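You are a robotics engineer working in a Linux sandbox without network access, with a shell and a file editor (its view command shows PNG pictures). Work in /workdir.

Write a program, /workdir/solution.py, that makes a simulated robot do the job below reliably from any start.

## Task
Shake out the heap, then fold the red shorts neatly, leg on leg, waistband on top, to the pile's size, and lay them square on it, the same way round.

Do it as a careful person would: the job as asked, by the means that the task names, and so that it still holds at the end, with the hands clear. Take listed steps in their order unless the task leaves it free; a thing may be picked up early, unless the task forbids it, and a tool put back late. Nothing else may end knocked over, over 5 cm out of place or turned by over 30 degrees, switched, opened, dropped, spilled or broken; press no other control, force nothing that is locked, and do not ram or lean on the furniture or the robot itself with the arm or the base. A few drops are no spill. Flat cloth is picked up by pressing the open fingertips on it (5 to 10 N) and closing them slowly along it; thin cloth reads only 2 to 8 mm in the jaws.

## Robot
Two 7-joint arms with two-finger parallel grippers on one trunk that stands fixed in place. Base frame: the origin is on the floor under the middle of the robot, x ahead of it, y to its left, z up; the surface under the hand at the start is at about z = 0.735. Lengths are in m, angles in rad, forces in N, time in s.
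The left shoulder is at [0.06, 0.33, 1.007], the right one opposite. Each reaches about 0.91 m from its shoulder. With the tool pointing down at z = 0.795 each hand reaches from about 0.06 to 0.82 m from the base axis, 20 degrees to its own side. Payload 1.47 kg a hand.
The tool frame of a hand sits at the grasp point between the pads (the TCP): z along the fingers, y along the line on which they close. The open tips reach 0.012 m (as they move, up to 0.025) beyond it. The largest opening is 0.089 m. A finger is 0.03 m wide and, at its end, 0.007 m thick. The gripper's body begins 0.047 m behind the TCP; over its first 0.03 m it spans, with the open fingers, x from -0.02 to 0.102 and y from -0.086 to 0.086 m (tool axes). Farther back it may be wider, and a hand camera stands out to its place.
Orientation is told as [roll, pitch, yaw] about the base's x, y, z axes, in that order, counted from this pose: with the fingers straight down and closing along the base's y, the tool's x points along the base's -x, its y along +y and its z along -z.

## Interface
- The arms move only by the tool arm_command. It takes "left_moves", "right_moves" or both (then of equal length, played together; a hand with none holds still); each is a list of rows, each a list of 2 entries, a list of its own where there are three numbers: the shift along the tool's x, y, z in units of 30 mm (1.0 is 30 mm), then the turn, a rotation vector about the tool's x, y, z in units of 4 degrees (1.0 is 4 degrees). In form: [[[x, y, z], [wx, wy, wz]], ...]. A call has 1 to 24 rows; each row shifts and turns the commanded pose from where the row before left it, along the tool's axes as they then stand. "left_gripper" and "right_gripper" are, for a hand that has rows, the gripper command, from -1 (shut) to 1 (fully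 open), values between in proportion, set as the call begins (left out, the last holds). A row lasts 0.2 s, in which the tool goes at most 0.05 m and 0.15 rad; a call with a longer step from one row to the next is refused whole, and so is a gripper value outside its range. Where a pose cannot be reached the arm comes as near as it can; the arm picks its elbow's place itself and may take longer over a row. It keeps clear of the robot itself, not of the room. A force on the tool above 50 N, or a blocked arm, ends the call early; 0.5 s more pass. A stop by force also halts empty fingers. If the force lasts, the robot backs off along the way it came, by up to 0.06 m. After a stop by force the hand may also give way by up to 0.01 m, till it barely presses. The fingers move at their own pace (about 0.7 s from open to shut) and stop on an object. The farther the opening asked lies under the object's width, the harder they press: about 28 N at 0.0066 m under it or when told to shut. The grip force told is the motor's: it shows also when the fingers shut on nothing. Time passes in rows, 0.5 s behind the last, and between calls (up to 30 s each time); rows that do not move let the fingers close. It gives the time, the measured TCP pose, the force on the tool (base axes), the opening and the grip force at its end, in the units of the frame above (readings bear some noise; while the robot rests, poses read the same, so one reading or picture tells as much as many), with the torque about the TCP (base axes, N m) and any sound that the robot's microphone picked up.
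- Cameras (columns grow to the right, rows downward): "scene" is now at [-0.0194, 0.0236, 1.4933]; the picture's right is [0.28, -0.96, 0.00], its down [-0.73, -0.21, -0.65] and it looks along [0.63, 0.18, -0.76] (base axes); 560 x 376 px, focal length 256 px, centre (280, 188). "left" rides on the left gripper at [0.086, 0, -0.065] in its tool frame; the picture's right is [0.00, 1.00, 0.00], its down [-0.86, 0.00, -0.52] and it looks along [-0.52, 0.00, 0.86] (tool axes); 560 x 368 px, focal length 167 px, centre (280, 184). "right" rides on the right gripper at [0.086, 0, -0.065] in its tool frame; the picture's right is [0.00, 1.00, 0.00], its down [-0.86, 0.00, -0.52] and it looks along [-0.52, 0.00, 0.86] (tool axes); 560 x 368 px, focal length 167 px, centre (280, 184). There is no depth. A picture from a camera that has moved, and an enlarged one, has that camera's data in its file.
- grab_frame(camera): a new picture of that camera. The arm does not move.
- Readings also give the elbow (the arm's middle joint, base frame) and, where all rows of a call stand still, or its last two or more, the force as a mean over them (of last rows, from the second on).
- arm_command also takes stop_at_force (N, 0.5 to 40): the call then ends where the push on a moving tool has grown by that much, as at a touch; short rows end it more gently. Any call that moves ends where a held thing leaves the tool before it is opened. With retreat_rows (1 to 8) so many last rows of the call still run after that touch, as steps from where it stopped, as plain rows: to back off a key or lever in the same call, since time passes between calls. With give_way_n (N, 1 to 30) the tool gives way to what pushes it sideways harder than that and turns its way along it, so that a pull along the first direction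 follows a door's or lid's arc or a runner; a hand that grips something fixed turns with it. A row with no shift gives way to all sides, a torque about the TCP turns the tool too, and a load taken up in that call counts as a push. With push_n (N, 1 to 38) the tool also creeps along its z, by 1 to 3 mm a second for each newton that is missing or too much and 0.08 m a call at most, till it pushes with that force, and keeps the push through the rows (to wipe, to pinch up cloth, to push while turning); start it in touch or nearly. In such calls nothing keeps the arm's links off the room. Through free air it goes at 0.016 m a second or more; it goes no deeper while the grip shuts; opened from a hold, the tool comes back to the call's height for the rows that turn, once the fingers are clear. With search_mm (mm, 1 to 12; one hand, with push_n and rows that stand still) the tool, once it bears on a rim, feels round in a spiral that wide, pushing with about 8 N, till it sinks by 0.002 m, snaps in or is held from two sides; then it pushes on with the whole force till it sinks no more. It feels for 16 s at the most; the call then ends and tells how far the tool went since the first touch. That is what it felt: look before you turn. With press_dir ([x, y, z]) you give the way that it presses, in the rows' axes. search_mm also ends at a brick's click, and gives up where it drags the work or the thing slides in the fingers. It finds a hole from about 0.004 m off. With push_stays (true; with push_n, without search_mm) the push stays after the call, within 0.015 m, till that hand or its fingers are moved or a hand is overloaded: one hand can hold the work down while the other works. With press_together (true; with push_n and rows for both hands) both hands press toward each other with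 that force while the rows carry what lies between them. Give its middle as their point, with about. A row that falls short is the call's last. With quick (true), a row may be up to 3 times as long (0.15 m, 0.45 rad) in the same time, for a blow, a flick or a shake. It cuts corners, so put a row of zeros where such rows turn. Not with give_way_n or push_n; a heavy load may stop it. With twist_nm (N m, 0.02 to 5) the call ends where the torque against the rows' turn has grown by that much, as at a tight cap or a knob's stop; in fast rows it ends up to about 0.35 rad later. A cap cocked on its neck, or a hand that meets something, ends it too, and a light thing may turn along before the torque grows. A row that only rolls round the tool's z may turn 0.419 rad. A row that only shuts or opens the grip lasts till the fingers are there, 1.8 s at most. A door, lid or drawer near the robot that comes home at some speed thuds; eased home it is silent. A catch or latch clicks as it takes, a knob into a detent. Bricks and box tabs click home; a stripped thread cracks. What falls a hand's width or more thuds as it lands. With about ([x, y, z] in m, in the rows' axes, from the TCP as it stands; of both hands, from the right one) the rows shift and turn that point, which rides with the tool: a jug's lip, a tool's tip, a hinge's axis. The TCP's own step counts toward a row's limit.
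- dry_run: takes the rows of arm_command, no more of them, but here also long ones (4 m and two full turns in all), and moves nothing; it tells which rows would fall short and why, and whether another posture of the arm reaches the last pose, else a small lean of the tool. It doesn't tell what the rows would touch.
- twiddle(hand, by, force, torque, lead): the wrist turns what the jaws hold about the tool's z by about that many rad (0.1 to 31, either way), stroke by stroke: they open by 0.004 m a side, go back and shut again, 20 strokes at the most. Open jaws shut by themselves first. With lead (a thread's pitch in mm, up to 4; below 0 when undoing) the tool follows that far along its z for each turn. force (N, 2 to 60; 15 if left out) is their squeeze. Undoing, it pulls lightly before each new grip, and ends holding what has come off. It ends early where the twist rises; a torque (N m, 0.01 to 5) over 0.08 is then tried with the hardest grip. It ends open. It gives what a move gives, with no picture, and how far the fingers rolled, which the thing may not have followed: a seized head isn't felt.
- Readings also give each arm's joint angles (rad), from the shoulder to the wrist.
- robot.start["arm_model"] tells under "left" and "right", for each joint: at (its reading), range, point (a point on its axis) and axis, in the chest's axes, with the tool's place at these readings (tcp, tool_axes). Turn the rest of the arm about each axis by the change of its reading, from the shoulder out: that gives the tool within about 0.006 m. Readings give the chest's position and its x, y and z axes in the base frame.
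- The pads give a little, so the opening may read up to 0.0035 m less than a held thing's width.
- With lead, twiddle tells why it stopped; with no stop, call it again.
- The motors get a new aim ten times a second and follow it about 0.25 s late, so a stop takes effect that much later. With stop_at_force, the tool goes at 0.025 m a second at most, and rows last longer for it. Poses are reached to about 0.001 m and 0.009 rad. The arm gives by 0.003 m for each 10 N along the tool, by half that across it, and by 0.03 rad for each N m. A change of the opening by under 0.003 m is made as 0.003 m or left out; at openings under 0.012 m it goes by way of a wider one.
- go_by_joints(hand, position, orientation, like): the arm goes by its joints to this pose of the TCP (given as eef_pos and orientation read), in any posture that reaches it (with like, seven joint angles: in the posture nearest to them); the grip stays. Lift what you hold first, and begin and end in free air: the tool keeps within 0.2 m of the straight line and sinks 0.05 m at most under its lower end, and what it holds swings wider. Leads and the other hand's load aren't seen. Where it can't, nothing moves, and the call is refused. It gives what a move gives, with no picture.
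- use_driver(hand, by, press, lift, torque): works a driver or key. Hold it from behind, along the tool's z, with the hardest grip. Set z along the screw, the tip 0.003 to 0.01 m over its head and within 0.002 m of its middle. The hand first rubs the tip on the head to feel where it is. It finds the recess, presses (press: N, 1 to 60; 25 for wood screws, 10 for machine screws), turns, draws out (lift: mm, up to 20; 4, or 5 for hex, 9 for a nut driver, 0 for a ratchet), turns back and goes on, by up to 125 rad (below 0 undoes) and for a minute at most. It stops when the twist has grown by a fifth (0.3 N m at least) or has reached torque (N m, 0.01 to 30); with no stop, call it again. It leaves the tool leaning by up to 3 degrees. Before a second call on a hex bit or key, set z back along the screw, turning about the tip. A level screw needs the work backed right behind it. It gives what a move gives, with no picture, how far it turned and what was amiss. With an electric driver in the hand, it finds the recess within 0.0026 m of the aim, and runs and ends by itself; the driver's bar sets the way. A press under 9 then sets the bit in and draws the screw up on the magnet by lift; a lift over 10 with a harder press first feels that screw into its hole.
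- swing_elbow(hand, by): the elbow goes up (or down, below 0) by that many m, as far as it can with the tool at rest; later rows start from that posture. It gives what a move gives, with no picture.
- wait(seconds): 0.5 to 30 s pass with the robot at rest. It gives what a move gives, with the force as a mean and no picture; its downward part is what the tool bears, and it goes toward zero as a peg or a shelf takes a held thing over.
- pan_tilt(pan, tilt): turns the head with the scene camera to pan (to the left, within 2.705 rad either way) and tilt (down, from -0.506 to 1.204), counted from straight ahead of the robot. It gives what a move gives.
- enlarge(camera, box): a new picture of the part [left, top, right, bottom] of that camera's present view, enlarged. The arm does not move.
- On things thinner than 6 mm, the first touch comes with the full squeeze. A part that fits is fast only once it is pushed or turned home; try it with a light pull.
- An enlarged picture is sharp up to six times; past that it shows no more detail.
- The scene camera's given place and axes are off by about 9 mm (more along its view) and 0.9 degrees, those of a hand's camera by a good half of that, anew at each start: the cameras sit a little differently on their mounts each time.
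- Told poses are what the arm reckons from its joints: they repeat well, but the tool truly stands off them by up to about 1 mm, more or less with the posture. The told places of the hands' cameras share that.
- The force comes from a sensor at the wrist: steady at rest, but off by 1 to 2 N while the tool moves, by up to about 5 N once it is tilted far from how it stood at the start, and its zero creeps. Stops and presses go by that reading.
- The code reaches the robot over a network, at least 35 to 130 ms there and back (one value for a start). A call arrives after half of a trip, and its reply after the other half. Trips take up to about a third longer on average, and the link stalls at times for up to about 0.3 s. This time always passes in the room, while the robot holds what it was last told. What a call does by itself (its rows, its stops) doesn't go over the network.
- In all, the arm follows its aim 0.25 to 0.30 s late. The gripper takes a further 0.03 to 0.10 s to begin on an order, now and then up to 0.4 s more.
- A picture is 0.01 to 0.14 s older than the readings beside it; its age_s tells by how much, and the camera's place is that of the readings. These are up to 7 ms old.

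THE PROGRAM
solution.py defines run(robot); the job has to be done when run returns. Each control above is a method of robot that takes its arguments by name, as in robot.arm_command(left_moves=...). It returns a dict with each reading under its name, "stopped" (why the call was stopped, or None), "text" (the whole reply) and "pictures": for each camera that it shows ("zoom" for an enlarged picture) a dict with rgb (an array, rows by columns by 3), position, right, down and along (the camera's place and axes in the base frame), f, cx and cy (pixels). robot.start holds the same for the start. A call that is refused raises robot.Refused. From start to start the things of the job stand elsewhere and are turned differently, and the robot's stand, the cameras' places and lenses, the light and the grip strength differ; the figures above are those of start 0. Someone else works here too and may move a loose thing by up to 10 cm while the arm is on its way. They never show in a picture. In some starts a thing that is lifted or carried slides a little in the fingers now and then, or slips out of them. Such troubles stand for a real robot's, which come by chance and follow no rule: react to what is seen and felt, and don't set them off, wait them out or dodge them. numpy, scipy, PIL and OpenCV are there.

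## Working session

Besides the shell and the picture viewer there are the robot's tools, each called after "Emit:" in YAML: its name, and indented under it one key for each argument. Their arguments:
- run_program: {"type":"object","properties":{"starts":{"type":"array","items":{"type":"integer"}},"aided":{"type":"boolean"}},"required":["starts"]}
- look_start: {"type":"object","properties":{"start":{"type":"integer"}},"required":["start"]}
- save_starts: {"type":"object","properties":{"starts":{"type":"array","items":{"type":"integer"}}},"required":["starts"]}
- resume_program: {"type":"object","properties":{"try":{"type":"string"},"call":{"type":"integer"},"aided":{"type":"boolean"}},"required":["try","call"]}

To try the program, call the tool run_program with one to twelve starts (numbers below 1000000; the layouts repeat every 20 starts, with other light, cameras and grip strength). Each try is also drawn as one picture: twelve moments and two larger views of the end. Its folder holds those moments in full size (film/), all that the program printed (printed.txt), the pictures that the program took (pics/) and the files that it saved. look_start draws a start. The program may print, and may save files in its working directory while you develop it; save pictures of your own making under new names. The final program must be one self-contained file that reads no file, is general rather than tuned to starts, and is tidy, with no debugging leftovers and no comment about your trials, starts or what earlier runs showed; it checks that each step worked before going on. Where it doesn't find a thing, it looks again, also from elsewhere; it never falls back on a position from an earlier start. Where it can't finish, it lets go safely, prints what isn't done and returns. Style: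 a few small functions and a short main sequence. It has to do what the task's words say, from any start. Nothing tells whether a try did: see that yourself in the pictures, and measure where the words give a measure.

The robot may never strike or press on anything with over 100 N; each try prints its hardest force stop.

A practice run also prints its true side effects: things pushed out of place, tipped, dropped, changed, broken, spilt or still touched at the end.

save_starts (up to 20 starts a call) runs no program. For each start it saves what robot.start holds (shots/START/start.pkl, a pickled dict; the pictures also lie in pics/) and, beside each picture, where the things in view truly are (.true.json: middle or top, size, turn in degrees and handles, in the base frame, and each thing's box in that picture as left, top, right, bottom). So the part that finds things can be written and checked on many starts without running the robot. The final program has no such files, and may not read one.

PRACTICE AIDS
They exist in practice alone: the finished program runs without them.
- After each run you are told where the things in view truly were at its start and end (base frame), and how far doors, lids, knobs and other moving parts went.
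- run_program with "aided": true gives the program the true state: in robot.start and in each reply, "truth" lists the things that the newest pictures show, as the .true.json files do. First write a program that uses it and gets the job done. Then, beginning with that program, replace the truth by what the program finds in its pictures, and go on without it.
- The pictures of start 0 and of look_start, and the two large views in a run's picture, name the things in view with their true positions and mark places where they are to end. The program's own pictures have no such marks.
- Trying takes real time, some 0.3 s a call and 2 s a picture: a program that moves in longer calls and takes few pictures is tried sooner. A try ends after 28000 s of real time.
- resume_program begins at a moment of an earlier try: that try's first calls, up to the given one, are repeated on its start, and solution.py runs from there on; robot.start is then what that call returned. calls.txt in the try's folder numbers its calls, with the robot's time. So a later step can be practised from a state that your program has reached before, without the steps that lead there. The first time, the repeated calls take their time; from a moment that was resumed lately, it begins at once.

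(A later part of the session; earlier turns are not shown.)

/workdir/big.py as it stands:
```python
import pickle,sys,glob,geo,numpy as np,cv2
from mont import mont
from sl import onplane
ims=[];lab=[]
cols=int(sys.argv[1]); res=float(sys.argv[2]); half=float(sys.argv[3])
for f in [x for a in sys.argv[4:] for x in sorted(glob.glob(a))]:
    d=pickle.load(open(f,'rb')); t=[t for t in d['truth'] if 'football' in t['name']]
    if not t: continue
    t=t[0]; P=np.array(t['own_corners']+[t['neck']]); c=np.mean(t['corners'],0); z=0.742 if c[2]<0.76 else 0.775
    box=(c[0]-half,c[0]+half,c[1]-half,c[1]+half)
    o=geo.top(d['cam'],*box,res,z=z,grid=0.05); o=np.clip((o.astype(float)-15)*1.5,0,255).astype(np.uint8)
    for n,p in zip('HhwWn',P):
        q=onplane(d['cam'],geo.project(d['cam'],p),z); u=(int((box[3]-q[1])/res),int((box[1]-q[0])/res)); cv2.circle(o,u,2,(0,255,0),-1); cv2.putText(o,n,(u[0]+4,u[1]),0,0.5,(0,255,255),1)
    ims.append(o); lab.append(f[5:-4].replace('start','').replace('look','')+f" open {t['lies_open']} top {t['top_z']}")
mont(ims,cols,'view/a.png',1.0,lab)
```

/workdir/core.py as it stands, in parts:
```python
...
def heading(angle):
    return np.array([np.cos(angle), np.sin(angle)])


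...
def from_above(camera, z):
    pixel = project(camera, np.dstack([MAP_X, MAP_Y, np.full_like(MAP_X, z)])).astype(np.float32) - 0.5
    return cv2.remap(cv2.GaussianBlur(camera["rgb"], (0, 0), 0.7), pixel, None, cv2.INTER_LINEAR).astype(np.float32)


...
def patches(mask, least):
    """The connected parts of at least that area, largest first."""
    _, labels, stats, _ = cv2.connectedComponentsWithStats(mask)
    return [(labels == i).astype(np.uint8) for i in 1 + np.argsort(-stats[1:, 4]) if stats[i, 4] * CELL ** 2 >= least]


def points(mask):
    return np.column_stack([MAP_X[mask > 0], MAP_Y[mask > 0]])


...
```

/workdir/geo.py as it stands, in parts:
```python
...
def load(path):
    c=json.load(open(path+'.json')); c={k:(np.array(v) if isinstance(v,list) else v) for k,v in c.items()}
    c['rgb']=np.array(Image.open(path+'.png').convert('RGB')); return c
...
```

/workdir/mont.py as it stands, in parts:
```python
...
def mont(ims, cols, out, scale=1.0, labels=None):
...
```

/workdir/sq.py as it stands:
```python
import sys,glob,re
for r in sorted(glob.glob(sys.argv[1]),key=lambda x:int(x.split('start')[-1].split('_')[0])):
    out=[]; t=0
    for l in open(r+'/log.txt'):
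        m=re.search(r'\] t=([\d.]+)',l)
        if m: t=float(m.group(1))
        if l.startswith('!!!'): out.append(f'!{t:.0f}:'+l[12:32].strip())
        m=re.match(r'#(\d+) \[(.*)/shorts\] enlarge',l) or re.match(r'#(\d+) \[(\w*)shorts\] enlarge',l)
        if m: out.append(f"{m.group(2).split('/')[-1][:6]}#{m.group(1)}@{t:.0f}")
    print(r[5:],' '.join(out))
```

```bash
cd /workdir && python3 sq.py 'runs/007*'; ls runs/007_start12 runs/007_start12/film; cat geo.py mont.py; python3 big.py 4 0.0016 0.38 'runs/007_start12/look0[6-9]*' 'runs/007_start12/look1*' 'runs/007_start12/look2*'
```

```text
007_start0 grasp_#16@18 drag_o#22@36 drag_o#31@58 spread#41@80 drag_o#52@114 spread#62@138 drag_o#72@170 spread#82@194 double#96@220
007_start1 grasp_#16@20 drag_o#22@39 drag_o#31@64 spread#41@91 spread#52@116 spread#63@142 double#78@177 !220:the fingers missed t grasp_#103@236
007_start2 grasp_#16@19 drag_o#22@39 drag_o#31@66 spread#41@90 drag_o#51@122 spread#61@147 spread#72@179 double#86@211
007_start3 grasp_#16@17 drag_o#22@34 drag_o#31@55 spread#42@79 drag_o#52@112 spread#62@138 drag_o#73@166 drag_o#82@188 spread#92@214 drag_o#103@248
007_start4 grasp_#16@18 drag_o#22@40 drag_o#31@61 spread#41@84 drag_o#52@116 spread#62@139 drag_o#73@173 spread#83@196 spread#94@223
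007_start5 grasp_#16@20 drag_o#22@42 drag_o#31@68 spread#41@95 drag_o#52@128 spread#62@151 spread#73@179 double#87@207 !225:an arm did not get t !227:an arm did not get t !229:an arm did not get t
007_start6 grasp_#16@20 drag_o#22@36 drag_o#31@61 spread#41@85 drag_o#51@113 spread#61@138 spread#73@172 double#88@203
007_start7 grasp_#16@19 drag_o#22@40 drag_o#31@66 spread#42@91 spread#54@120 double#68@148 !199:the cloth slipped fr grasp_#95@217 drag_o#101@236
007_start10 grasp_#16@17 drag_o#22@36 drag_o#31@61 spread#41@84 drag_o#52@114 spread#62@141 drag_o#73@174 spread#83@200 spread#94@224
007_start11 grasp_#16@19 drag_o#22@40 drag_o#31@61 spread#41@88 double#55@115 folded#84@180 !200:an arm did not get t grasp_#100@222 drag_o#106@240
007_start12 grasp_#16@21 drag_o#22@40 drag_o#31@62 spread#41@86 spread#52@115 double#66@141 folded#95@200 !200:the shorts do not li grasp_#97@201 drag_o#107@226 drag_o#116@248
007_start13 grasp_#16@18 drag_o#22@36 drag_o#31@57 spread#41@83 spread#52@110 double#66@142 folded#95@208 !234:an arm did not get t !243:an arm did not get t
runs/007_start12:
calls.txt
film
film.png
log.txt
look01_pile.pkl
look02_grasp_heap.pkl
look03_drag_out.pkl
look04_drag_out.pkl
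look05_spread.pkl
look06_spread.pkl
look07_x_double_corners_let_go.pkl
look08_x_lay_corner_pinch.pkl
look09_x_lay_corner_let_go.pkl
look10_double_corners.pkl
look11_x_lay_corner_pinch.pkl
look12_x_lay_corner_let_go.pkl
look13_x_double_corners_pinch.pkl
look14_x_double_corners_pinch.pkl
look15_x_lay_doubled_shake.pkl
look16_x_lay_doubled_let_go.pkl
look17_folded_piece.pkl
look18_grasp_heap.pkl
look19_drag_out.pkl
look20_drag_out.pkl
pics
printed.txt
solution.py

runs/007_start12/film:
00_0s.png
01_15s.png
02_28s.png
03_46s.png
04_62s.png
05_81s.png
06_101s.png
07_123s.png
08_150s.png
09_183s.png
10_219s.png
11_253s.png
import numpy as np, cv2, json, pickle
from PIL import Image
def load(path):
    c=json.load(open(path+'.json')); c={k:(np.array(v) if isinstance(v,list) else v) for k,v in c.items()}
    c['rgb']=np.array(Image.open(path+'.png').convert('RGB')); return c
def project(c,P):
    d=np.asarray(P,float)-c['position']; z=d@c['along']
    return np.stack([c['cx']+c['f']*(d@c['right'])/z,c['cy']+c['f']*(d@c['down'])/z],-1)
def top(c,x0,x1,y0,y1,res,z=0.735,grid=0.1):
    xs=np.arange(x1,x0,-res); ys=np.arange(y1,y0,-res)
    Y,X=np.meshgrid(ys,xs); uv=project(c,np.stack([X,Y,np.full_like(X,z)],-1)).astype(np.float32)
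    im=cv2.remap(c['rgb'],uv[...,0]-0.5,uv[...,1]-0.5,cv2.INTER_LINEAR)
    if grid:
        for x in np.arange(np.ceil(x0/grid)*grid,x1,grid):
            for y in np.arange(np.ceil(y0/grid)*grid,y1,grid):
                cv2.circle(im,(int(round((y1-y)/res)),int(round((x1-x)/res))),1 if abs(y)>1e-6 and abs(x-.5)>1e-6 else 2,(0,0,255),-1)
    return im
import sys, numpy as np
from PIL import Image, ImageDraw
def mont(ims, cols, out, scale=1.0, labels=None):
    ims=[Image.fromarray(i) if isinstance(i,np.ndarray) else (Image.open(i).convert('RGB') if isinstance(i,str) else i) for i in ims]
    w=int(max(i.width for i in ims)*scale); h=int(max(i.height for i in ims)*scale)
    rows=(len(ims)+cols-1)//cols
    M=Image.new('RGB',(w*cols,h*rows))
    for k,i in enumerate(ims):
        j=i.resize((int(i.width*scale),int(i.height*scale)),Image.LANCZOS)
        if labels: ImageDraw.Draw(j).text((4,4),str(labels[k]),fill=(255,255,0))
        M.paste(j,((k%cols)*w,(k//cols)*h))
    M.save(out)
if __name__=='__main__':
    out=sys.argv[1]; cols=int(sys.argv[2]); sc=float(sys.argv[3]); f=sys.argv[4:]
    mont(f,cols,out,sc,[x.split('/')[-1] for x in f])
```

View /workdir/view/a.png

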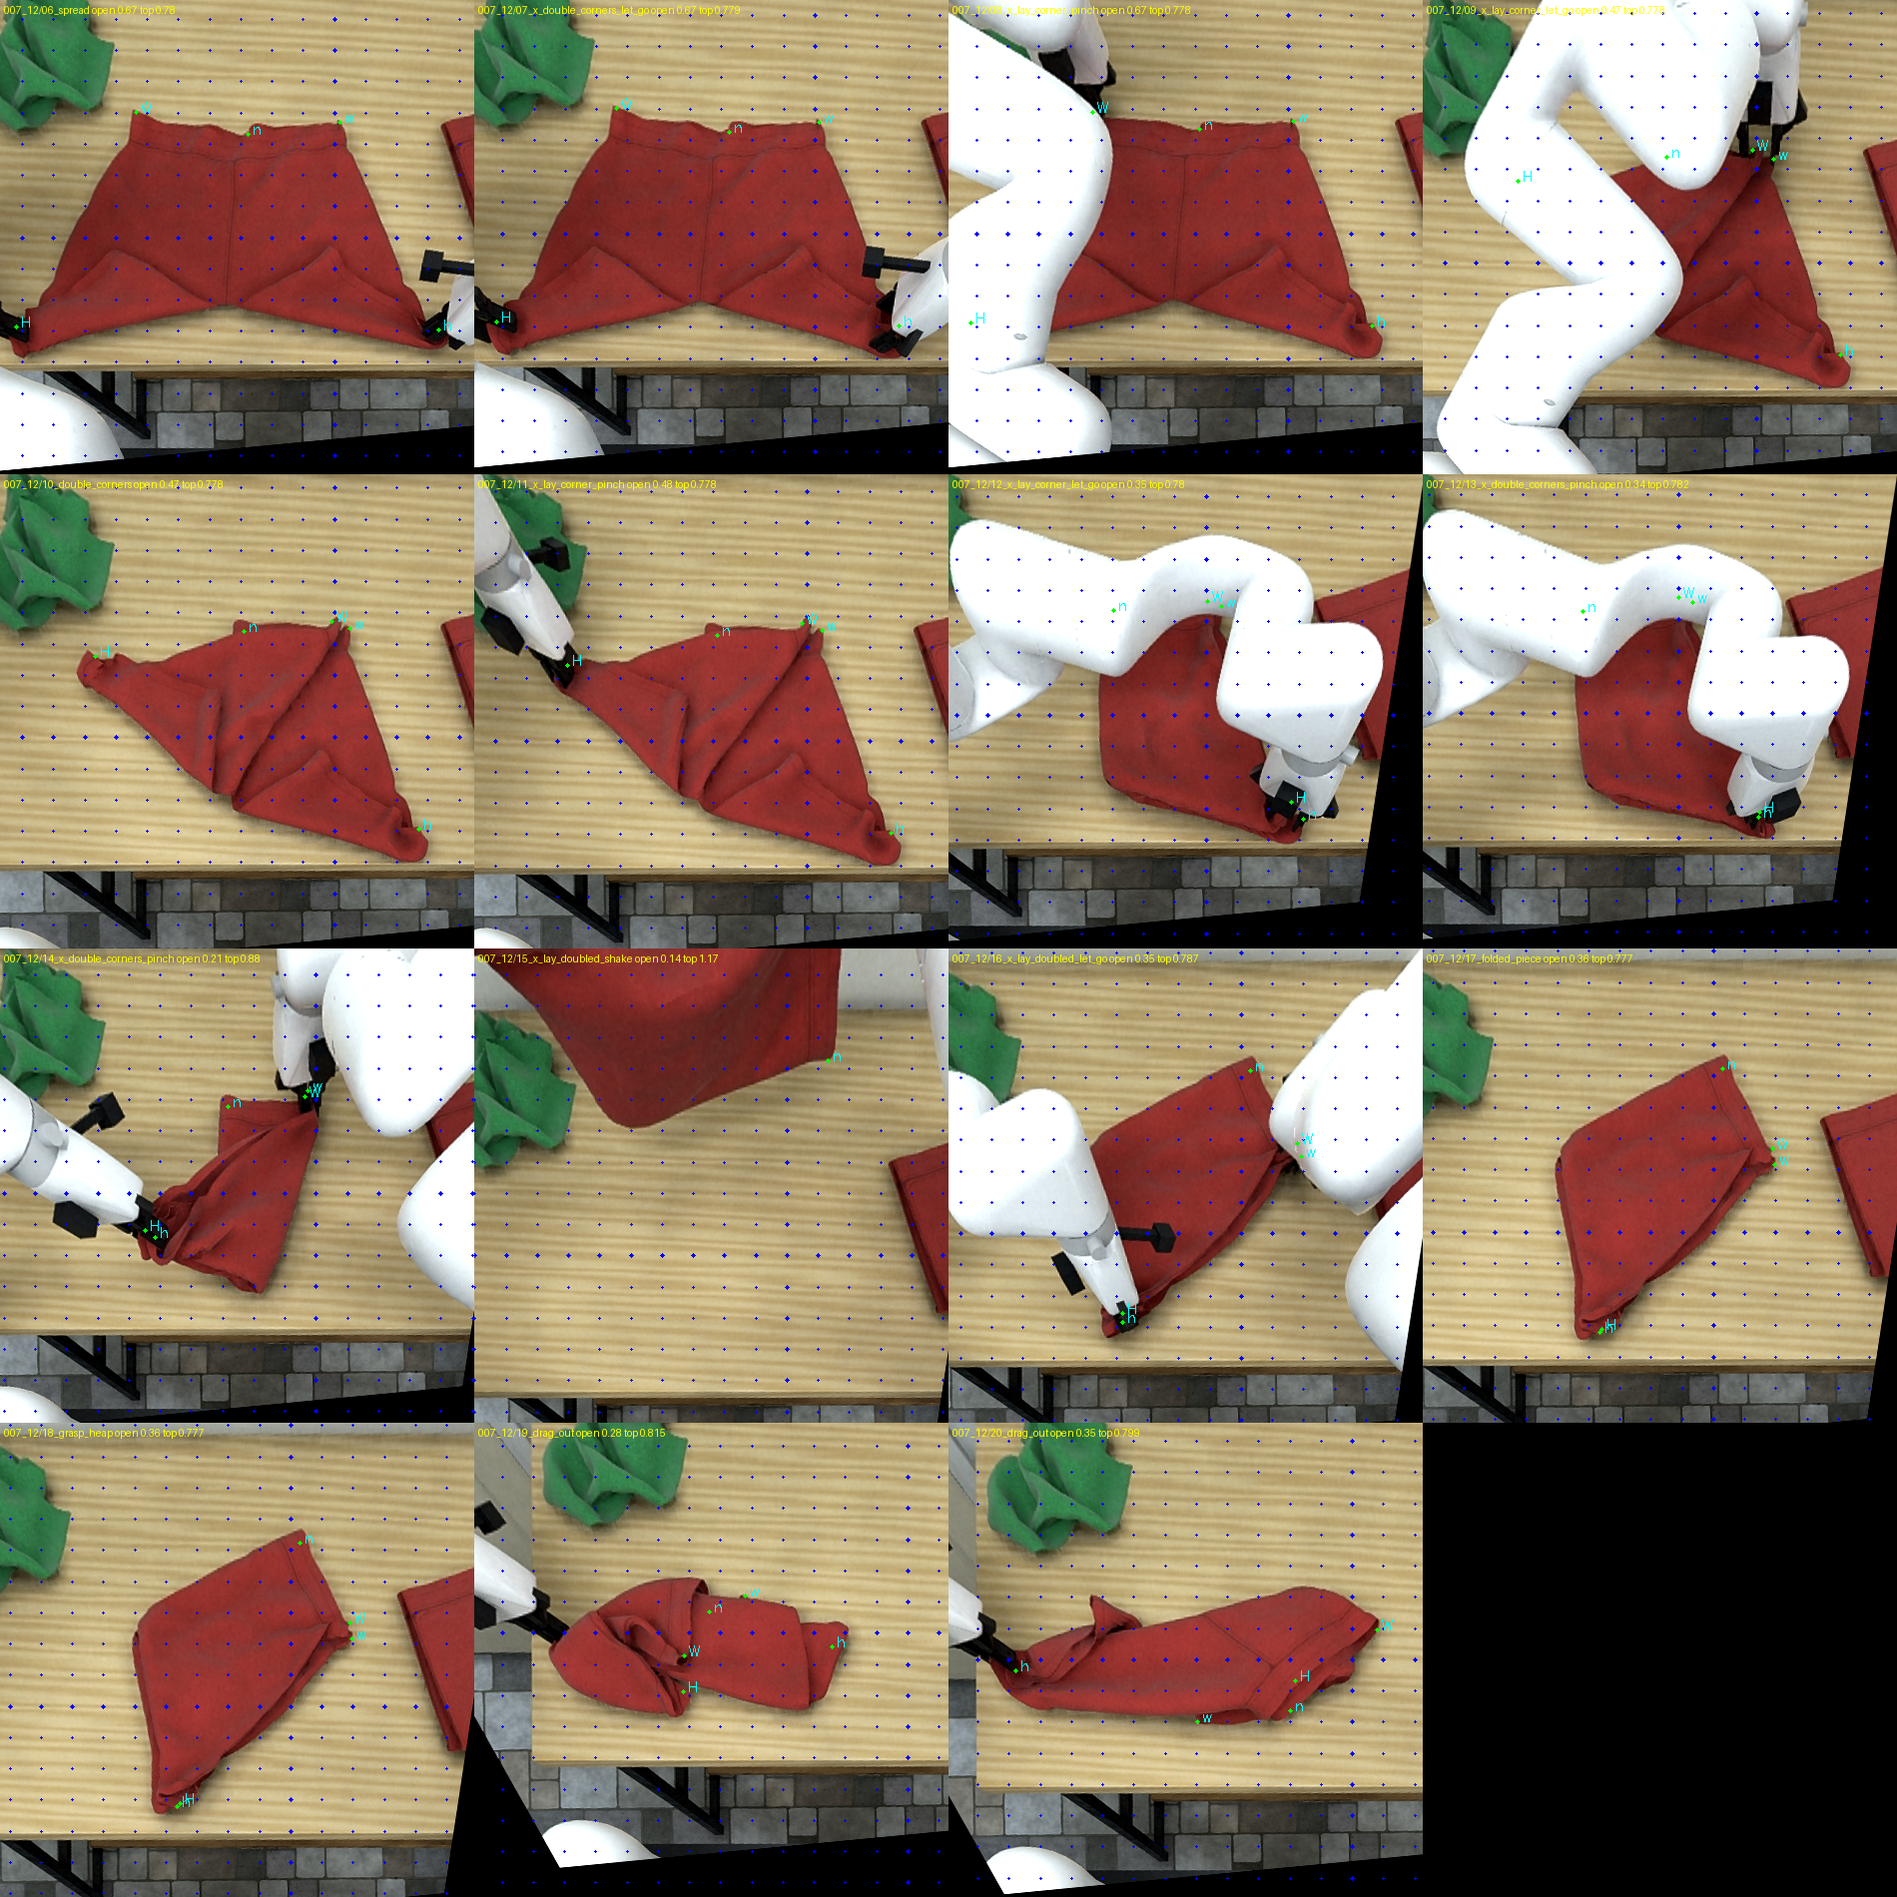

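View /workdir/start0/pics/000_scene.png

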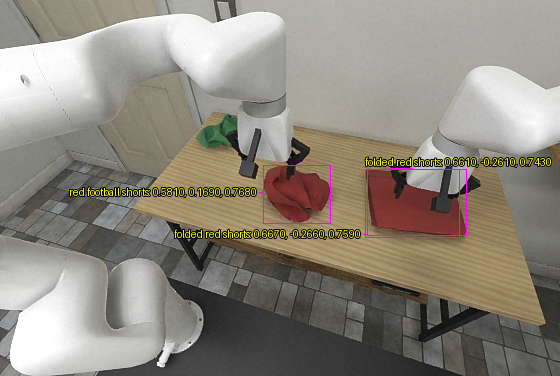

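```bash
cd /workdir && ls runs/ && ls runs/006_start*/ | grep -i -E "open|start|leg" | head -60; grep -n "def lay_open" -A32 core_006.py
```

```text
002_start1
003_start0
004_start0
004_start1
004_start4
005_start0
005_start1
005_start10
005_start12
005_start2
005_start3
005_start4
005_start5
005_start6
005_start7
005_start8
005_start9
006_start0
006_start1
006_start10
006_start11
006_start12
006_start14
006_start2
006_start3
006_start4
006_start5
006_start6
006_start7
007_start0
007_start1
007_start10
007_start11
007_start12
007_start13
007_start2
007_start3
007_start4
007_start5
007_start6
007_start7
runs/006_start0/:
runs/006_start1/:
runs/006_start10/:
runs/006_start11/:
runs/006_start12/:
runs/006_start14/:
runs/006_start2/:
runs/006_start3/:
runs/006_start4/:
runs/006_start5/:
runs/006_start6/:
runs/006_start7/:
look06_lay_open.pkl
look07_fold_legs.pkl
423:def lay_open(arms, scene):
424-    width = spread(arms, scene, min(max(scene.pile_left + 0.35, 0.2), scene.left - 0.33), LENGTH)
425-    require(0.28 < width < 0.42, "the hands do not hold the waistband")
426-    arms.let_go(["left"])
427-    arms.park(["left"])
428-    cloth = scene.shorts()
429-    require(cloth.sum() * CELL ** 2 > 0.13, "the shorts do not lie open")
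430-    return cloth
431-
432-
433-def fold_legs(arms, scene, cloth):
434-    """Hang the shorts from a side seam, lay one leg down away from the robot and the other back onto it."""
435-    tip, _ = corner(cloth, -0.8)
436-    along = bearing(tip - arms.place("right")[:2])
437-    arms.pinch({"left": (tip - 0.022 * heading(along) + 0.012 * heading(along + np.pi / 2), along, 0.6)})
438-    yaws, rise = {"left": np.pi / 2, "right": np.pi / 2}, HALF_HEM - HALF_WAIST
439-    x, y = max(scene.near + 0.03, 0.28), scene.pile_left + 0.275
440-    middle = (arms.place("left") + arms.place("right"))[:2] / 2
441-    half = (arms.width() / 2 - 0.02) * heading(0.8)
442-    arms.move({hand: arms.raised(hand, 0.05) for hand in HANDS},
443-              {hand: [*([x + 0.2, y] + SIDE[hand] * half), 1.0, 0.8, 0, -0.3 * SIDE[hand]] for hand in HANDS})
444-    width = stretch(arms, x + 0.1, y, TABLE + 0.58, yaws, rise)
445-    arms.move(abreast(x + 0.1, y, TABLE + 0.58, width, yaws, 0.9, rise))
446-    arms.shake([0, 0, -0.06])
447-    arms.move(abreast(x, y, TABLE + 0.56, width, yaws, 0.4, rise), abreast(x + 0.45, y, TABLE + 0.21, width, yaws, 0.3, rise))
448-    cloth = scene.shorts()
449-    hem, waist = corner(cloth, 2.4)[0], corner(cloth, -2.3)[0]
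450-    require(0.42 < np.linalg.norm(hem - waist) < 0.53, "the lower leg does not lie flat")
451-    seam = heading(bearing(hem - waist))
452-    goal = {hand: np.array([*((hem + waist) / 2 + SIDE[hand] * seam * np.hypot(width, rise) / 2 + [0.02, 0]),
453-                            TABLE + 0.04, np.pi / 2, 0.3, -0.3 * SIDE[hand]]) for hand in HANDS}
454-    arms.move({hand: pose + [0.03, 0, 0.04, 0, 0, 0] for hand, pose in goal.items()}, goal, step=0.03)
455-    arms.let_go(HANDS)
```

```bash
cd /workdir && ls runs/006_start7 runs/005_start*/*.pkl | head -80; python3 big.py 3 0.0013 0.38 'runs/006_start7/look0[4-7]*' 'runs/007_start11/look0[5-9]*' 'runs/007_start11/look1[3-6]*'
```

```text
runs/005_start0/calib.pkl
runs/005_start0/look01_tail.pkl
runs/005_start0/look02_tail.pkl
runs/005_start0/look03_tri.pkl
runs/005_start0/look04_held.pkl
runs/005_start0/look05_free.pkl
runs/005_start0/pile.pkl
runs/005_start1/calib.pkl
runs/005_start1/look01_tail.pkl
runs/005_start1/look02_tail.pkl
runs/005_start1/look03_tail.pkl
runs/005_start1/look04_tail.pkl
runs/005_start1/look05_tri.pkl
runs/005_start1/look06_held.pkl
runs/005_start1/look07_free.pkl
runs/005_start1/pile.pkl
runs/005_start10/calib.pkl
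runs/005_start10/look01_tail.pkl
runs/005_start10/look02_tail.pkl
runs/005_start10/look03_tail.pkl
runs/005_start10/look04_tail.pkl
runs/005_start10/look05_tri.pkl
runs/005_start10/look06_held.pkl
runs/005_start10/look07_free.pkl
runs/005_start10/pile.pkl
runs/005_start12/calib.pkl
runs/005_start12/look01_tail.pkl
runs/005_start12/look02_tail.pkl
runs/005_start12/look03_tri.pkl
runs/005_start12/look04_held.pkl
runs/005_start12/look05_free.pkl
runs/005_start12/pile.pkl
runs/005_start2/calib.pkl
runs/005_start2/look01_tail.pkl
runs/005_start2/look02_tail.pkl
runs/005_start2/look03_tail.pkl
runs/005_start2/look04_tail.pkl
runs/005_start2/look05_tri.pkl
runs/005_start2/look06_held.pkl
runs/005_start2/look07_free.pkl
runs/005_start2/pile.pkl
runs/005_start3/calib.pkl
runs/005_start3/look01_tail.pkl
runs/005_start3/look02_tail.pkl
runs/005_start3/look03_tri.pkl
runs/005_start3/look04_held.pkl
runs/005_start3/look05_free.pkl
runs/005_start3/pile.pkl
runs/005_start4/calib.pkl
runs/005_start4/look01_tail.pkl
runs/005_start4/look02_tail.pkl
runs/005_start4/look03_tri.pkl
runs/005_start4/look04_held.pkl
runs/005_start4/look05_free.pkl
runs/005_start4/pile.pkl
runs/005_start5/calib.pkl
runs/005_start5/look01_tail.pkl
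runs/005_start5/look02_tail.pkl
runs/005_start5/look03_tail.pkl
runs/005_start5/look04_tri.pkl
runs/005_start5/look05_held.pkl
runs/005_start5/look06_free.pkl
runs/005_start5/pile.pkl
runs/005_start6/calib.pkl
runs/005_start6/look01_tail.pkl
runs/005_start6/look02_tail.pkl
runs/005_start6/look03_tail.pkl
runs/005_start6/look04_tail.pkl
runs/005_start6/look05_tri.pkl
runs/005_start6/look06_held.pkl
runs/005_start6/look07_free.pkl
runs/005_start6/pile.pkl
runs/005_start7/calib.pkl
runs/005_start7/look01_tail.pkl
runs/005_start7/look02_tail.pkl
runs/005_start7/look03_tri.pkl
runs/005_start7/look04_held.pkl
runs/005_start7/look05_free.pkl
runs/005_start7/pile.pkl
runs/005_start8/calib.pkl
```

View /workdir/view/a.png

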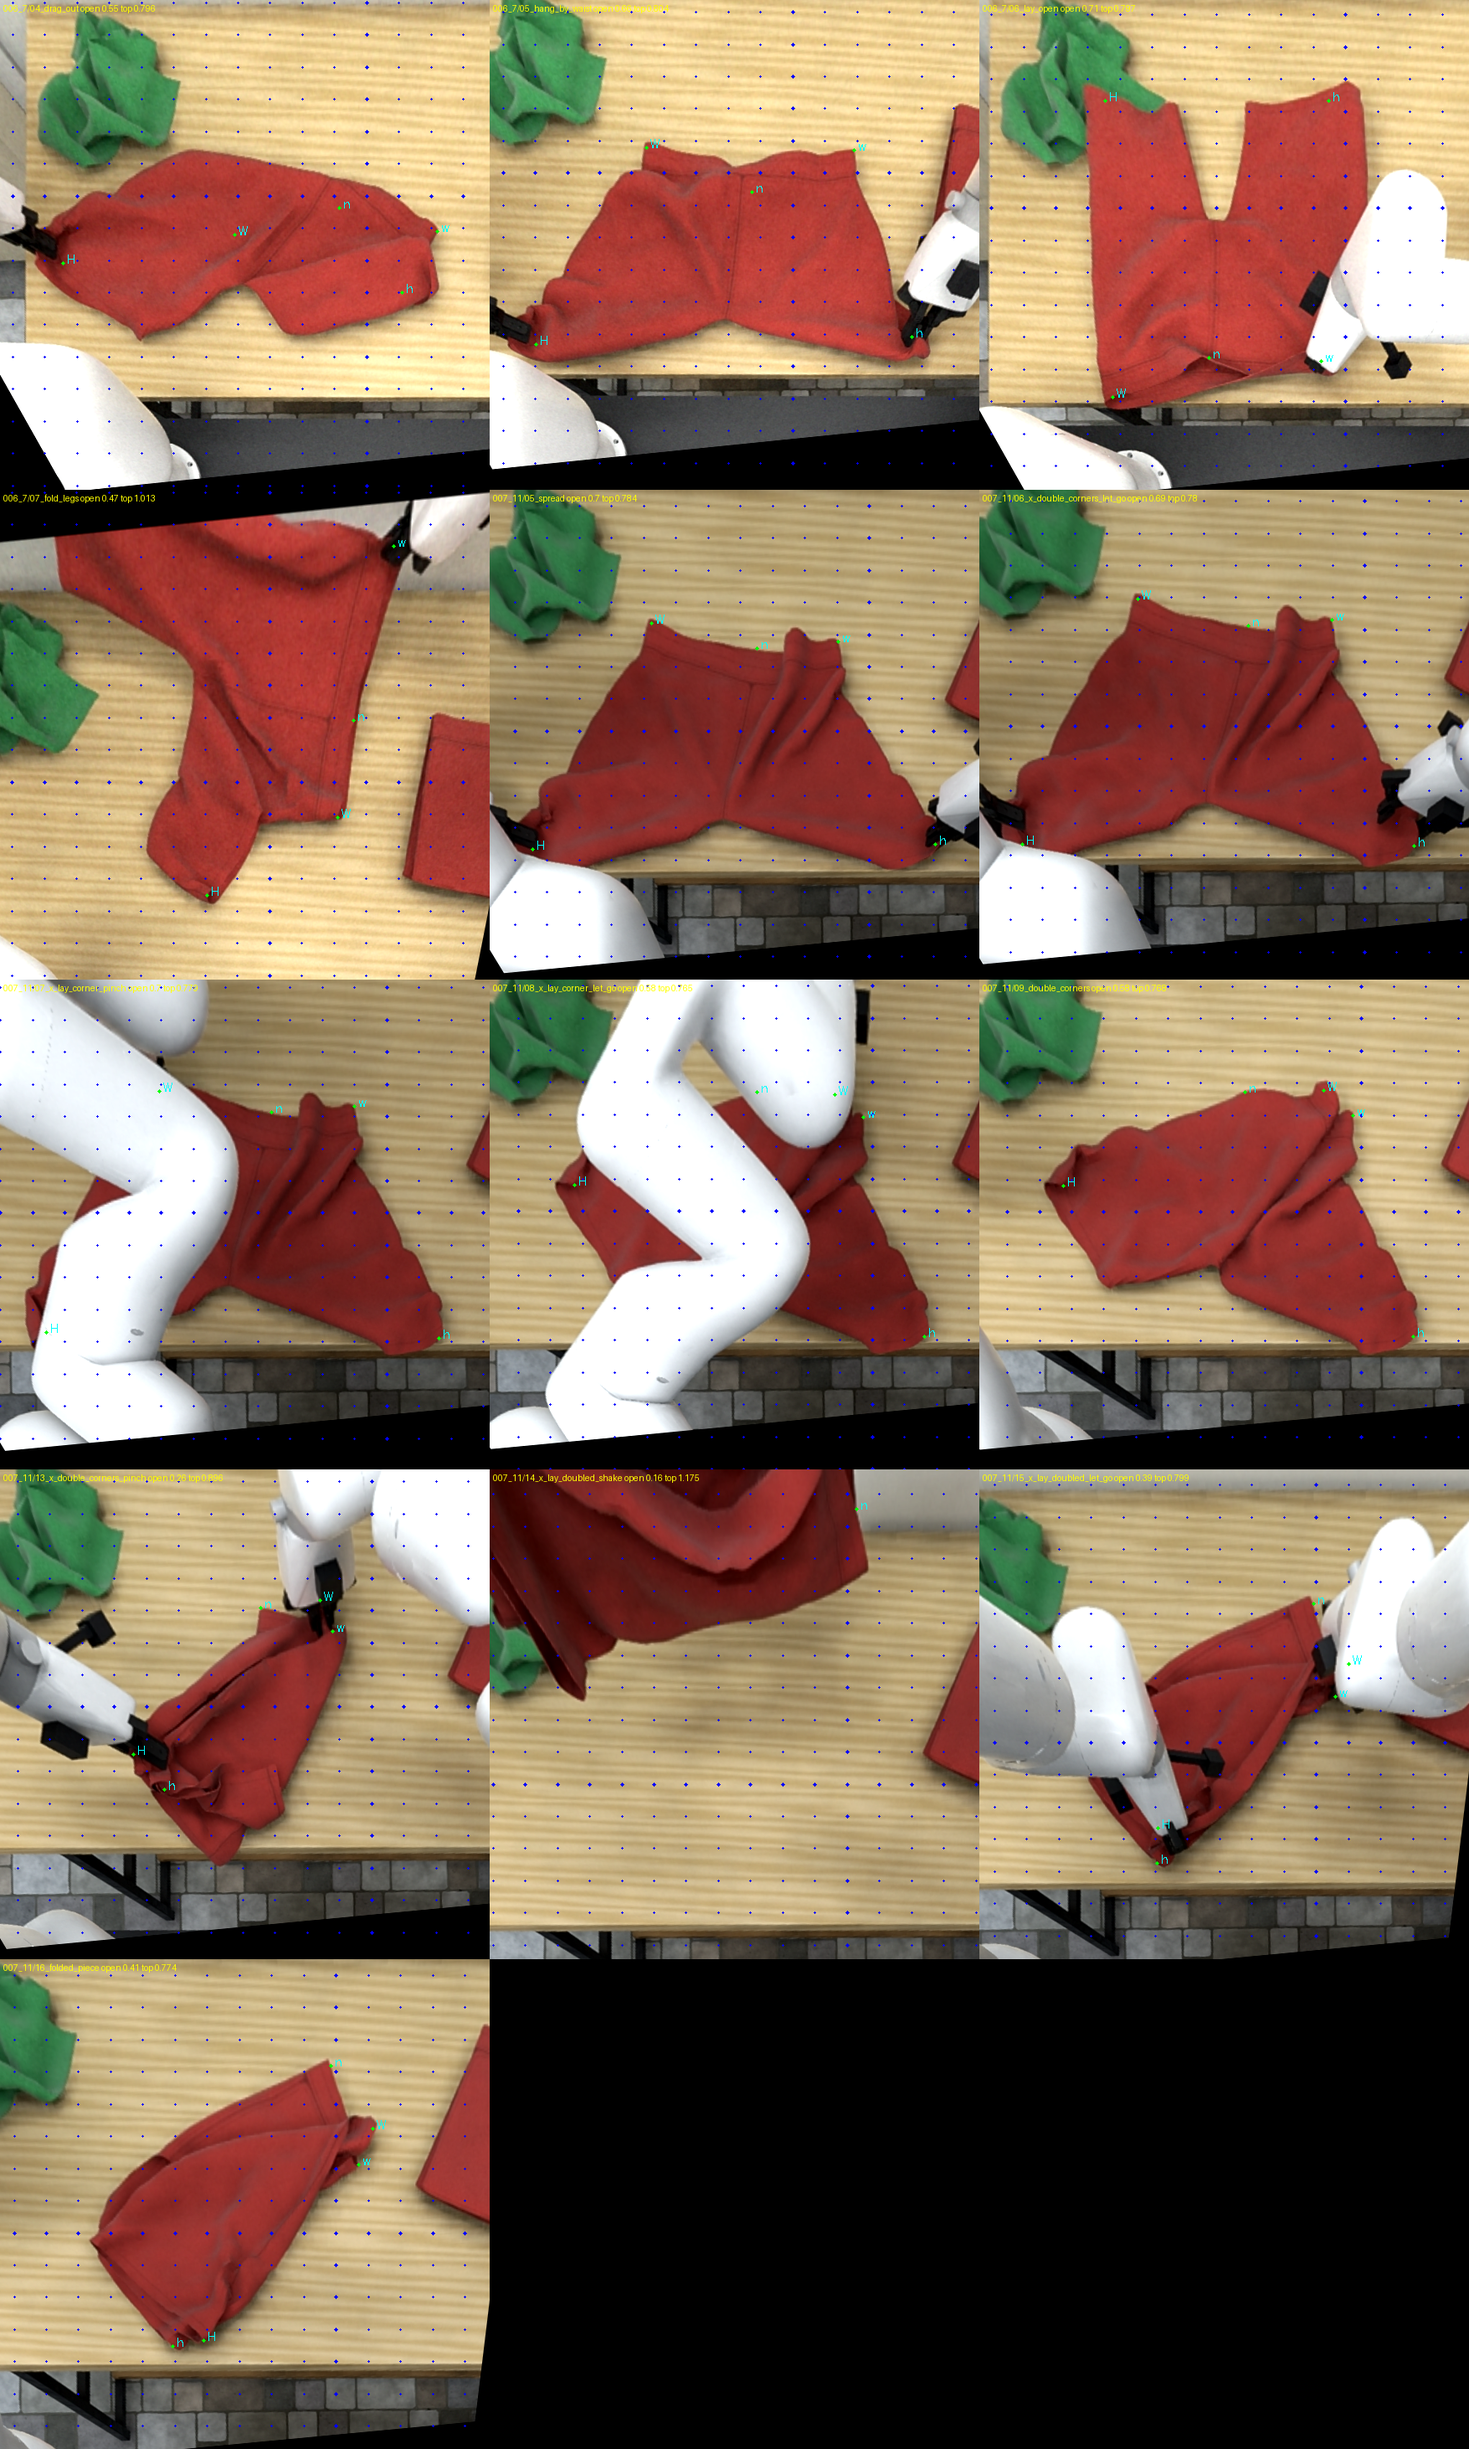

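```bash
cd /workdir && ls shots/0 shots/0/pics; cat shots/0/pics/*scene*.true.json | python3 -c "
import json,sys
d=json.load(sys.stdin)
for x in (d if isinstance(d,list) else d.get('things',d)): print(x)
"; cat runs/007_start12/printed.txt | tail -20; which gcc cc g++ clang; python3 -c "import numba" ; python3 -c "import mujoco"; nproc
python3 - <<'E'
import pickle,glob,numpy as np
from PIL import Image
from mont import mont
ims=[pickle.load(open(f,'rb'))['cam']['rgb'] for f in sorted(glob.glob('runs/007_start*/look01_pile.pkl'))[:6]]
mont(ims,3,'view/a.png',1.0)
E
```

```text
shots/0:
pics
start.pkl

shots/0/pics:
000_left.json
000_left.png
000_left.true.json
000_right.json
000_right.png
000_right.true.json
000_scene.json
000_scene.png
000_scene.true.json
{'name': 'red football shorts', 'centre': [0.581, 0.169, 0.768], 'corners': [[0.462, 0.144, 0.736], [0.58, 0.033, 0.744], [0.701, 0.107, 0.745], [0.618, 0.291, 0.736]], 'top_z': 0.855, 'own_corners': [[0.53, 0.179, 0.736], [0.535, 0.061, 0.736], [0.644, 0.047, 0.739], [0.671, 0.197, 0.738]], 'lies_open': 0.18, 'neck': [0.6, 0.092, 0.736], 'box': [263, 165, 330, 223]}
{'name': 'folded red shorts', 'centre': [0.667, -0.266, 0.759], 'size': [0.317, 0.278, 0.016], 'yaw': -79.0, 'tilt': 0, 'foot_top_z': [0.751, 0.767], 'box': [367, 169, 466, 235]}
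{'name': 'folded red shorts', 'centre': [0.661, -0.261, 0.743], 'size': [0.317, 0.278, 0.016], 'yaw': -81.0, 'tilt': 0, 'foot_top_z': [0.732, 0.753], 'box': [365, 169, 459, 237]}
Starting over: the shorts do not lie leg on leg
time limit
2which: no gcc in (/usr/local/sbin:/usr/local/bin:/usr/sbin:/usr/bin:/sbin:/bin)
which: no cc in (/usr/local/sbin:/usr/local/bin:/usr/sbin:/usr/bin:/sbin:/bin)
which: no g++ in (/usr/local/sbin:/usr/local/bin:/usr/sbin:/usr/bin:/sbin:/bin)
which: no clang in (/usr/local/sbin:/usr/local/bin:/usr/sbin:/usr/bin:/sbin:/bin)
Traceback (most recent call last):
  File "<string>", line 1, in <module>
    import numba
ModuleNotFoundError: No module named 'numba'
```

View /workdir/view/a.png

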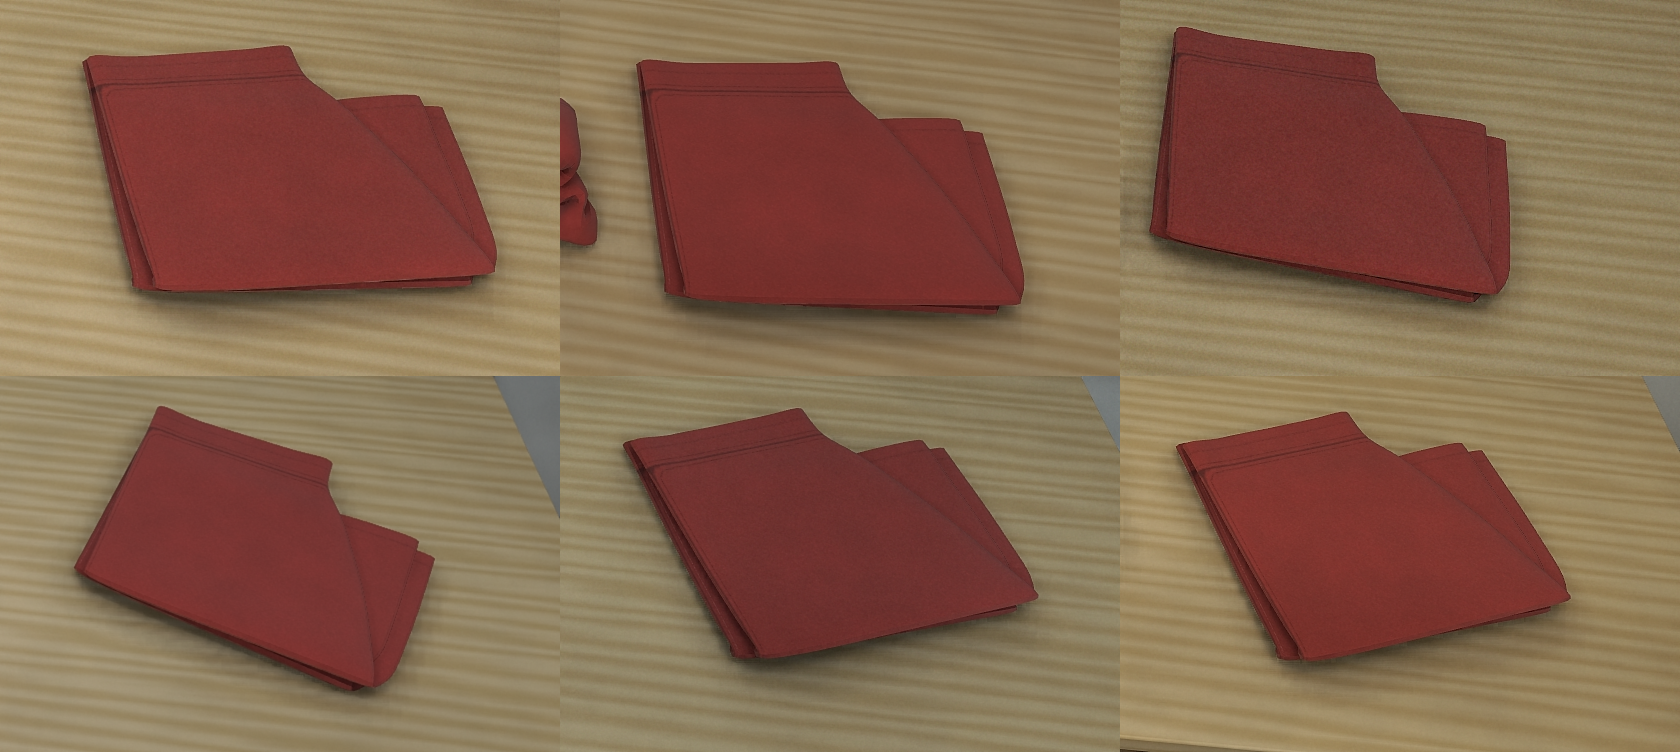

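```bash
cd /workdir && python3 - <<'E'
import re
t0=w0=0
for l in open('runs/007_start12/log.txt'):
    m=re.match(r'#(\d+) \[(.*?)\] t=([\d.]+) w=(\d+)',l)
    if m:
        t,w=float(m[3]),float(m[4]); 
        if int(m[1])<68: print(m[1],m[2][-36:],round(t-t0,1),w-w0, re.findall(r'op=([\d.]+)',l))
        t0,w0=t,w
E
python3 - <<'E'
import pickle,numpy as np,json,glob
L=pickle.load(open('/workdir/layouts.pkl','rb'))
print(type(L), L[0])
S0=pickle.load(open('/workdir/shots/0/start.pkl','rb'))
print(np.round(S0['arm_model']['left']['range'],2).tolist())
import sys; sys.path.insert(0,'/workdir')
import core as C, cv2
for st in range(20):
    s=pickle.load(open(f'/workdir/shots/{st}/start.pkl','rb')); cam=s['pictures']['scene']
    cam={k:(np.array(v) if isinstance(v,(list,tuple)) else v) for k,v in cam.items()}
    top=C.from_above(cam,0.745); g=((top[...,1]>1.25*top[...,0])&(top[...,1]>20)).astype(np.uint8)
    p=C.patches(g,0.003); l=L[st]
    u=C.heading(l['A']); v=C.heading(l['A']+np.pi/2); pc=l['C']-0.133*u+0.161*v; pl=max(pc[1],(pc+0.257*u)[1])
    if p:
        q=C.points(p[0]); print(st,'near %.2f left %.2f pile_left %.2f towel depth %.2f-%.2f y %.2f-%.2f gap %.2f'%(l['x0'],l['y1'],pl,q[:,0].min()-l['x0'],q[:,0].max()-l['x0'],q[:,1].min(),q[:,1].max(),q[:,1].min()-pl))
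    else: print(st,'near %.2f left %.2f pile_left %.2f'%(l['x0'],l['y1'],pl),'no green')
E
```

```text
1 _run_code/_scene/__init__ 1.2 1.0 ['0.0889', '0.0889']
3 _scene/__init__/calibrate/move 5.9 17.0 ['0.0', '0.0']
4 _scene/__init__/calibrate/move 0.9 2.0 ['0.0', '0.0']
7 _scene/__init__/calibrate/move 3.5 10.0 ['0.0', '0.0']
10 _scene/__init__/calibrate/move 3.2 9.0 ['0.0', '0.0']
13 _scene/__init__/park/move 5.9 10.0 ['0.058', '0.058']
17 unfold/grasp_heap/move 4.6 18.0 ['0.0624', '0.058']
18 unfold/grasp_heap/stay 2.5 41.0 ['0.0073', '0.058']
19 unfold/drag_out/move 4.3 63.0 ['0.0065', '0.058']
20 unfold/drag_out/shake 3.1 37.0 ['0.0065', '0.058']
21 unfold/drag_out/move 4.9 48.0 ['0.0065', '0.058']
23 unfold/let_go/stay 1.9 17.0 ['0.0577', '0.058']
24 unfold/pinch/move 3.7 6.0 ['0.0577', '0.058']
25 unfold/pinch/stay 1.9 15.0 ['0.0585', '0.058']
26 unfold/pinch/stay 1.2 12.0 ['0.0291', '0.058']
27 unfold/pinch/stay 1.9 17.0 ['0.0044', '0.058']
28 unfold/drag_out/move 4.3 40.0 ['0.0039', '0.058']
29 unfold/drag_out/shake 2.3 20.0 ['0.0039', '0.058']
30 unfold/drag_out/move 4.9 47.0 ['0.0039', '0.058']
32 unfold/pinch/move 4.3 38.0 ['0.0039', '0.058']
33 unfold/pinch/stay 1.9 18.0 ['0.0039', '0.0588']
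34 unfold/pinch/stay 1.3 11.0 ['0.0039', '0.0299']
35 unfold/pinch/stay 2.1 24.0 ['0.0039', '0.0036']
36 unfold/spread/shake_taut/move 3.3 46.0 ['0.0044', '0.0036']
37 unfold/spread/shake_taut/move 2.8 37.0 ['0.0044', '0.0036']
38 unfold/spread/shake_taut/move 0.8 12.0 ['0.0044', '0.0036']
39 unfold/spread/shake_taut/shake 2.3 32.0 ['0.0044', '0.0031']
40 unfold/spread/move 4.9 59.0 ['0.0039', '0.0031']
42 unfold/let_go/stay 1.4 17.0 ['0.0039', '0.0577']
43 unfold/pinch/move 4.7 50.0 ['0.0039', '0.0577']
44 unfold/pinch/stay 1.9 18.0 ['0.0039', '0.0585']
45 unfold/pinch/stay 1.2 12.0 ['0.0039', '0.0276']
46 unfold/pinch/stay 5.7 51.0 ['0.0039', '0.0031']
47 unfold/spread/shake_taut/move 3.7 37.0 ['0.0039', '0.0031']
48 unfold/spread/shake_taut/move 3.1 26.0 ['0.0044', '0.0031']
49 unfold/spread/shake_taut/move 0.8 9.0 ['0.0044', '0.0031']
50 unfold/spread/shake_taut/shake 2.3 21.0 ['0.0044', '0.0031']
51 unfold/spread/move 4.7 52.0 ['0.0039', '0.0031']
53 double_corners/move 1.3 17.0 ['0.0039', '0.0031']
54 double_corners/let_go/stay 1.2 12.0 ['0.0577', '0.0572']
56 double_corners/park/move 4.9 18.0 ['0.0577', '0.0572']
57 double_corners/lay_corner/pinch/move 3.7 10.0 ['0.0489', '0.0572']
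58 lay_corner/pinch/stay 1.9 16.0 ['0.0491', '0.0572']
59 lay_corner/pinch/stay 1.3 12.0 ['0.0247', '0.0572']
60 lay_corner/pinch/stay 1.7 16.0 ['0.0081', '0.0572']
62 double_corners/lay_corner/move 3.6 34.0 ['0.0081', '0.0572']
63 lay_corner/let_go/stay 1.3 12.0 ['0.0359', '0.0572']
65 double_corners/park/move 4.6 20.0 ['0.058', '0.0572']
67 double_corners/lay_corner/pinch/move 3.9 10.0 ['0.0489', '0.0572']
<class 'list'> {'x0': np.float32(0.3325), 'y1': np.float32(0.6925), 'C': array([ 0.667, -0.266]), 'A': np.float64(0.19198621771937624)}
[[-3.05, 3.05], [-2.02, 2.06], [-3.05, 3.05], [-0.05, 3.16], [-3.05, 3.05], [-1.66, 3.11], [-3.05, 3.05]]
0 near 0.33 left 0.69 pile_left -0.08 towel depth 0.41-0.66 y 0.47-0.66 gap 0.56
1 near 0.28 left 0.60 pile_left -0.10 towel depth 0.40-0.64 y 0.36-0.56 gap 0.46
2 near 0.22 left 0.74 pile_left 0.01 towel depth 0.37-0.55 y 0.55-0.70 gap 0.53
3 near 0.30 left 0.59 pile_left -0.13 towel depth 0.38-0.62 y 0.42-0.55 gap 0.56
4 near 0.26 left 0.56 pile_left -0.25 towel depth 0.38-0.63 y 0.32-0.53 gap 0.56
5 near 0.33 left 0.60 pile_left -0.21 towel depth 0.38-0.63 y 0.35-0.56 gap 0.56
6 near 0.33 left 0.74 pile_left 0.01 towel depth 0.37-0.62 y 0.52-0.70 gap 0.50
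7 near 0.20 left 0.56 pile_left -0.22 towel depth 0.38-0.63 y 0.31-0.53 gap 0.53
8 near 0.28 left 0.71 pile_left 0.01 towel depth 0.38-0.52 y 0.57-0.68 gap 0.56
9 near 0.30 left 0.70 pile_left -0.12 towel depth 0.39-0.57 y 0.49-0.66 gap 0.60
10 near 0.34 left 0.59 pile_left -0.15 towel depth 0.39-0.64 y 0.34-0.55 gap 0.49
11 near 0.29 left 0.65 pile_left -0.12 towel depth 0.38-0.63 y 0.40-0.62 gap 0.52
12 near 0.30 left 0.59 pile_left -0.17 towel depth 0.38-0.64 y 0.34-0.55 gap 0.51
13 near 0.29 left 0.61 pile_left -0.14 towel depth 0.39-0.63 y 0.38-0.58 gap 0.52
14 near 0.27 left 0.60 pile_left -0.22 towel depth 0.38-0.62 y 0.36-0.56 gap 0.58
15 near 0.28 left 0.62 pile_left -0.13 towel depth 0.38-0.64 y 0.39-0.59 gap 0.52
16 near 0.29 left 0.73 pile_left -0.01 towel depth 0.39-0.64 y 0.48-0.70 gap 0.49
17 near 0.33 left 0.70 pile_left -0.09 no green
18 near 0.28 left 0.64 pile_left -0.17 towel depth 0.38-0.55 y 0.39-0.61 gap 0.56
19 near 0.28 left 0.65 pile_left -0.11 towel depth 0.38-0.63 y 0.39-0.61 gap 0.50
```

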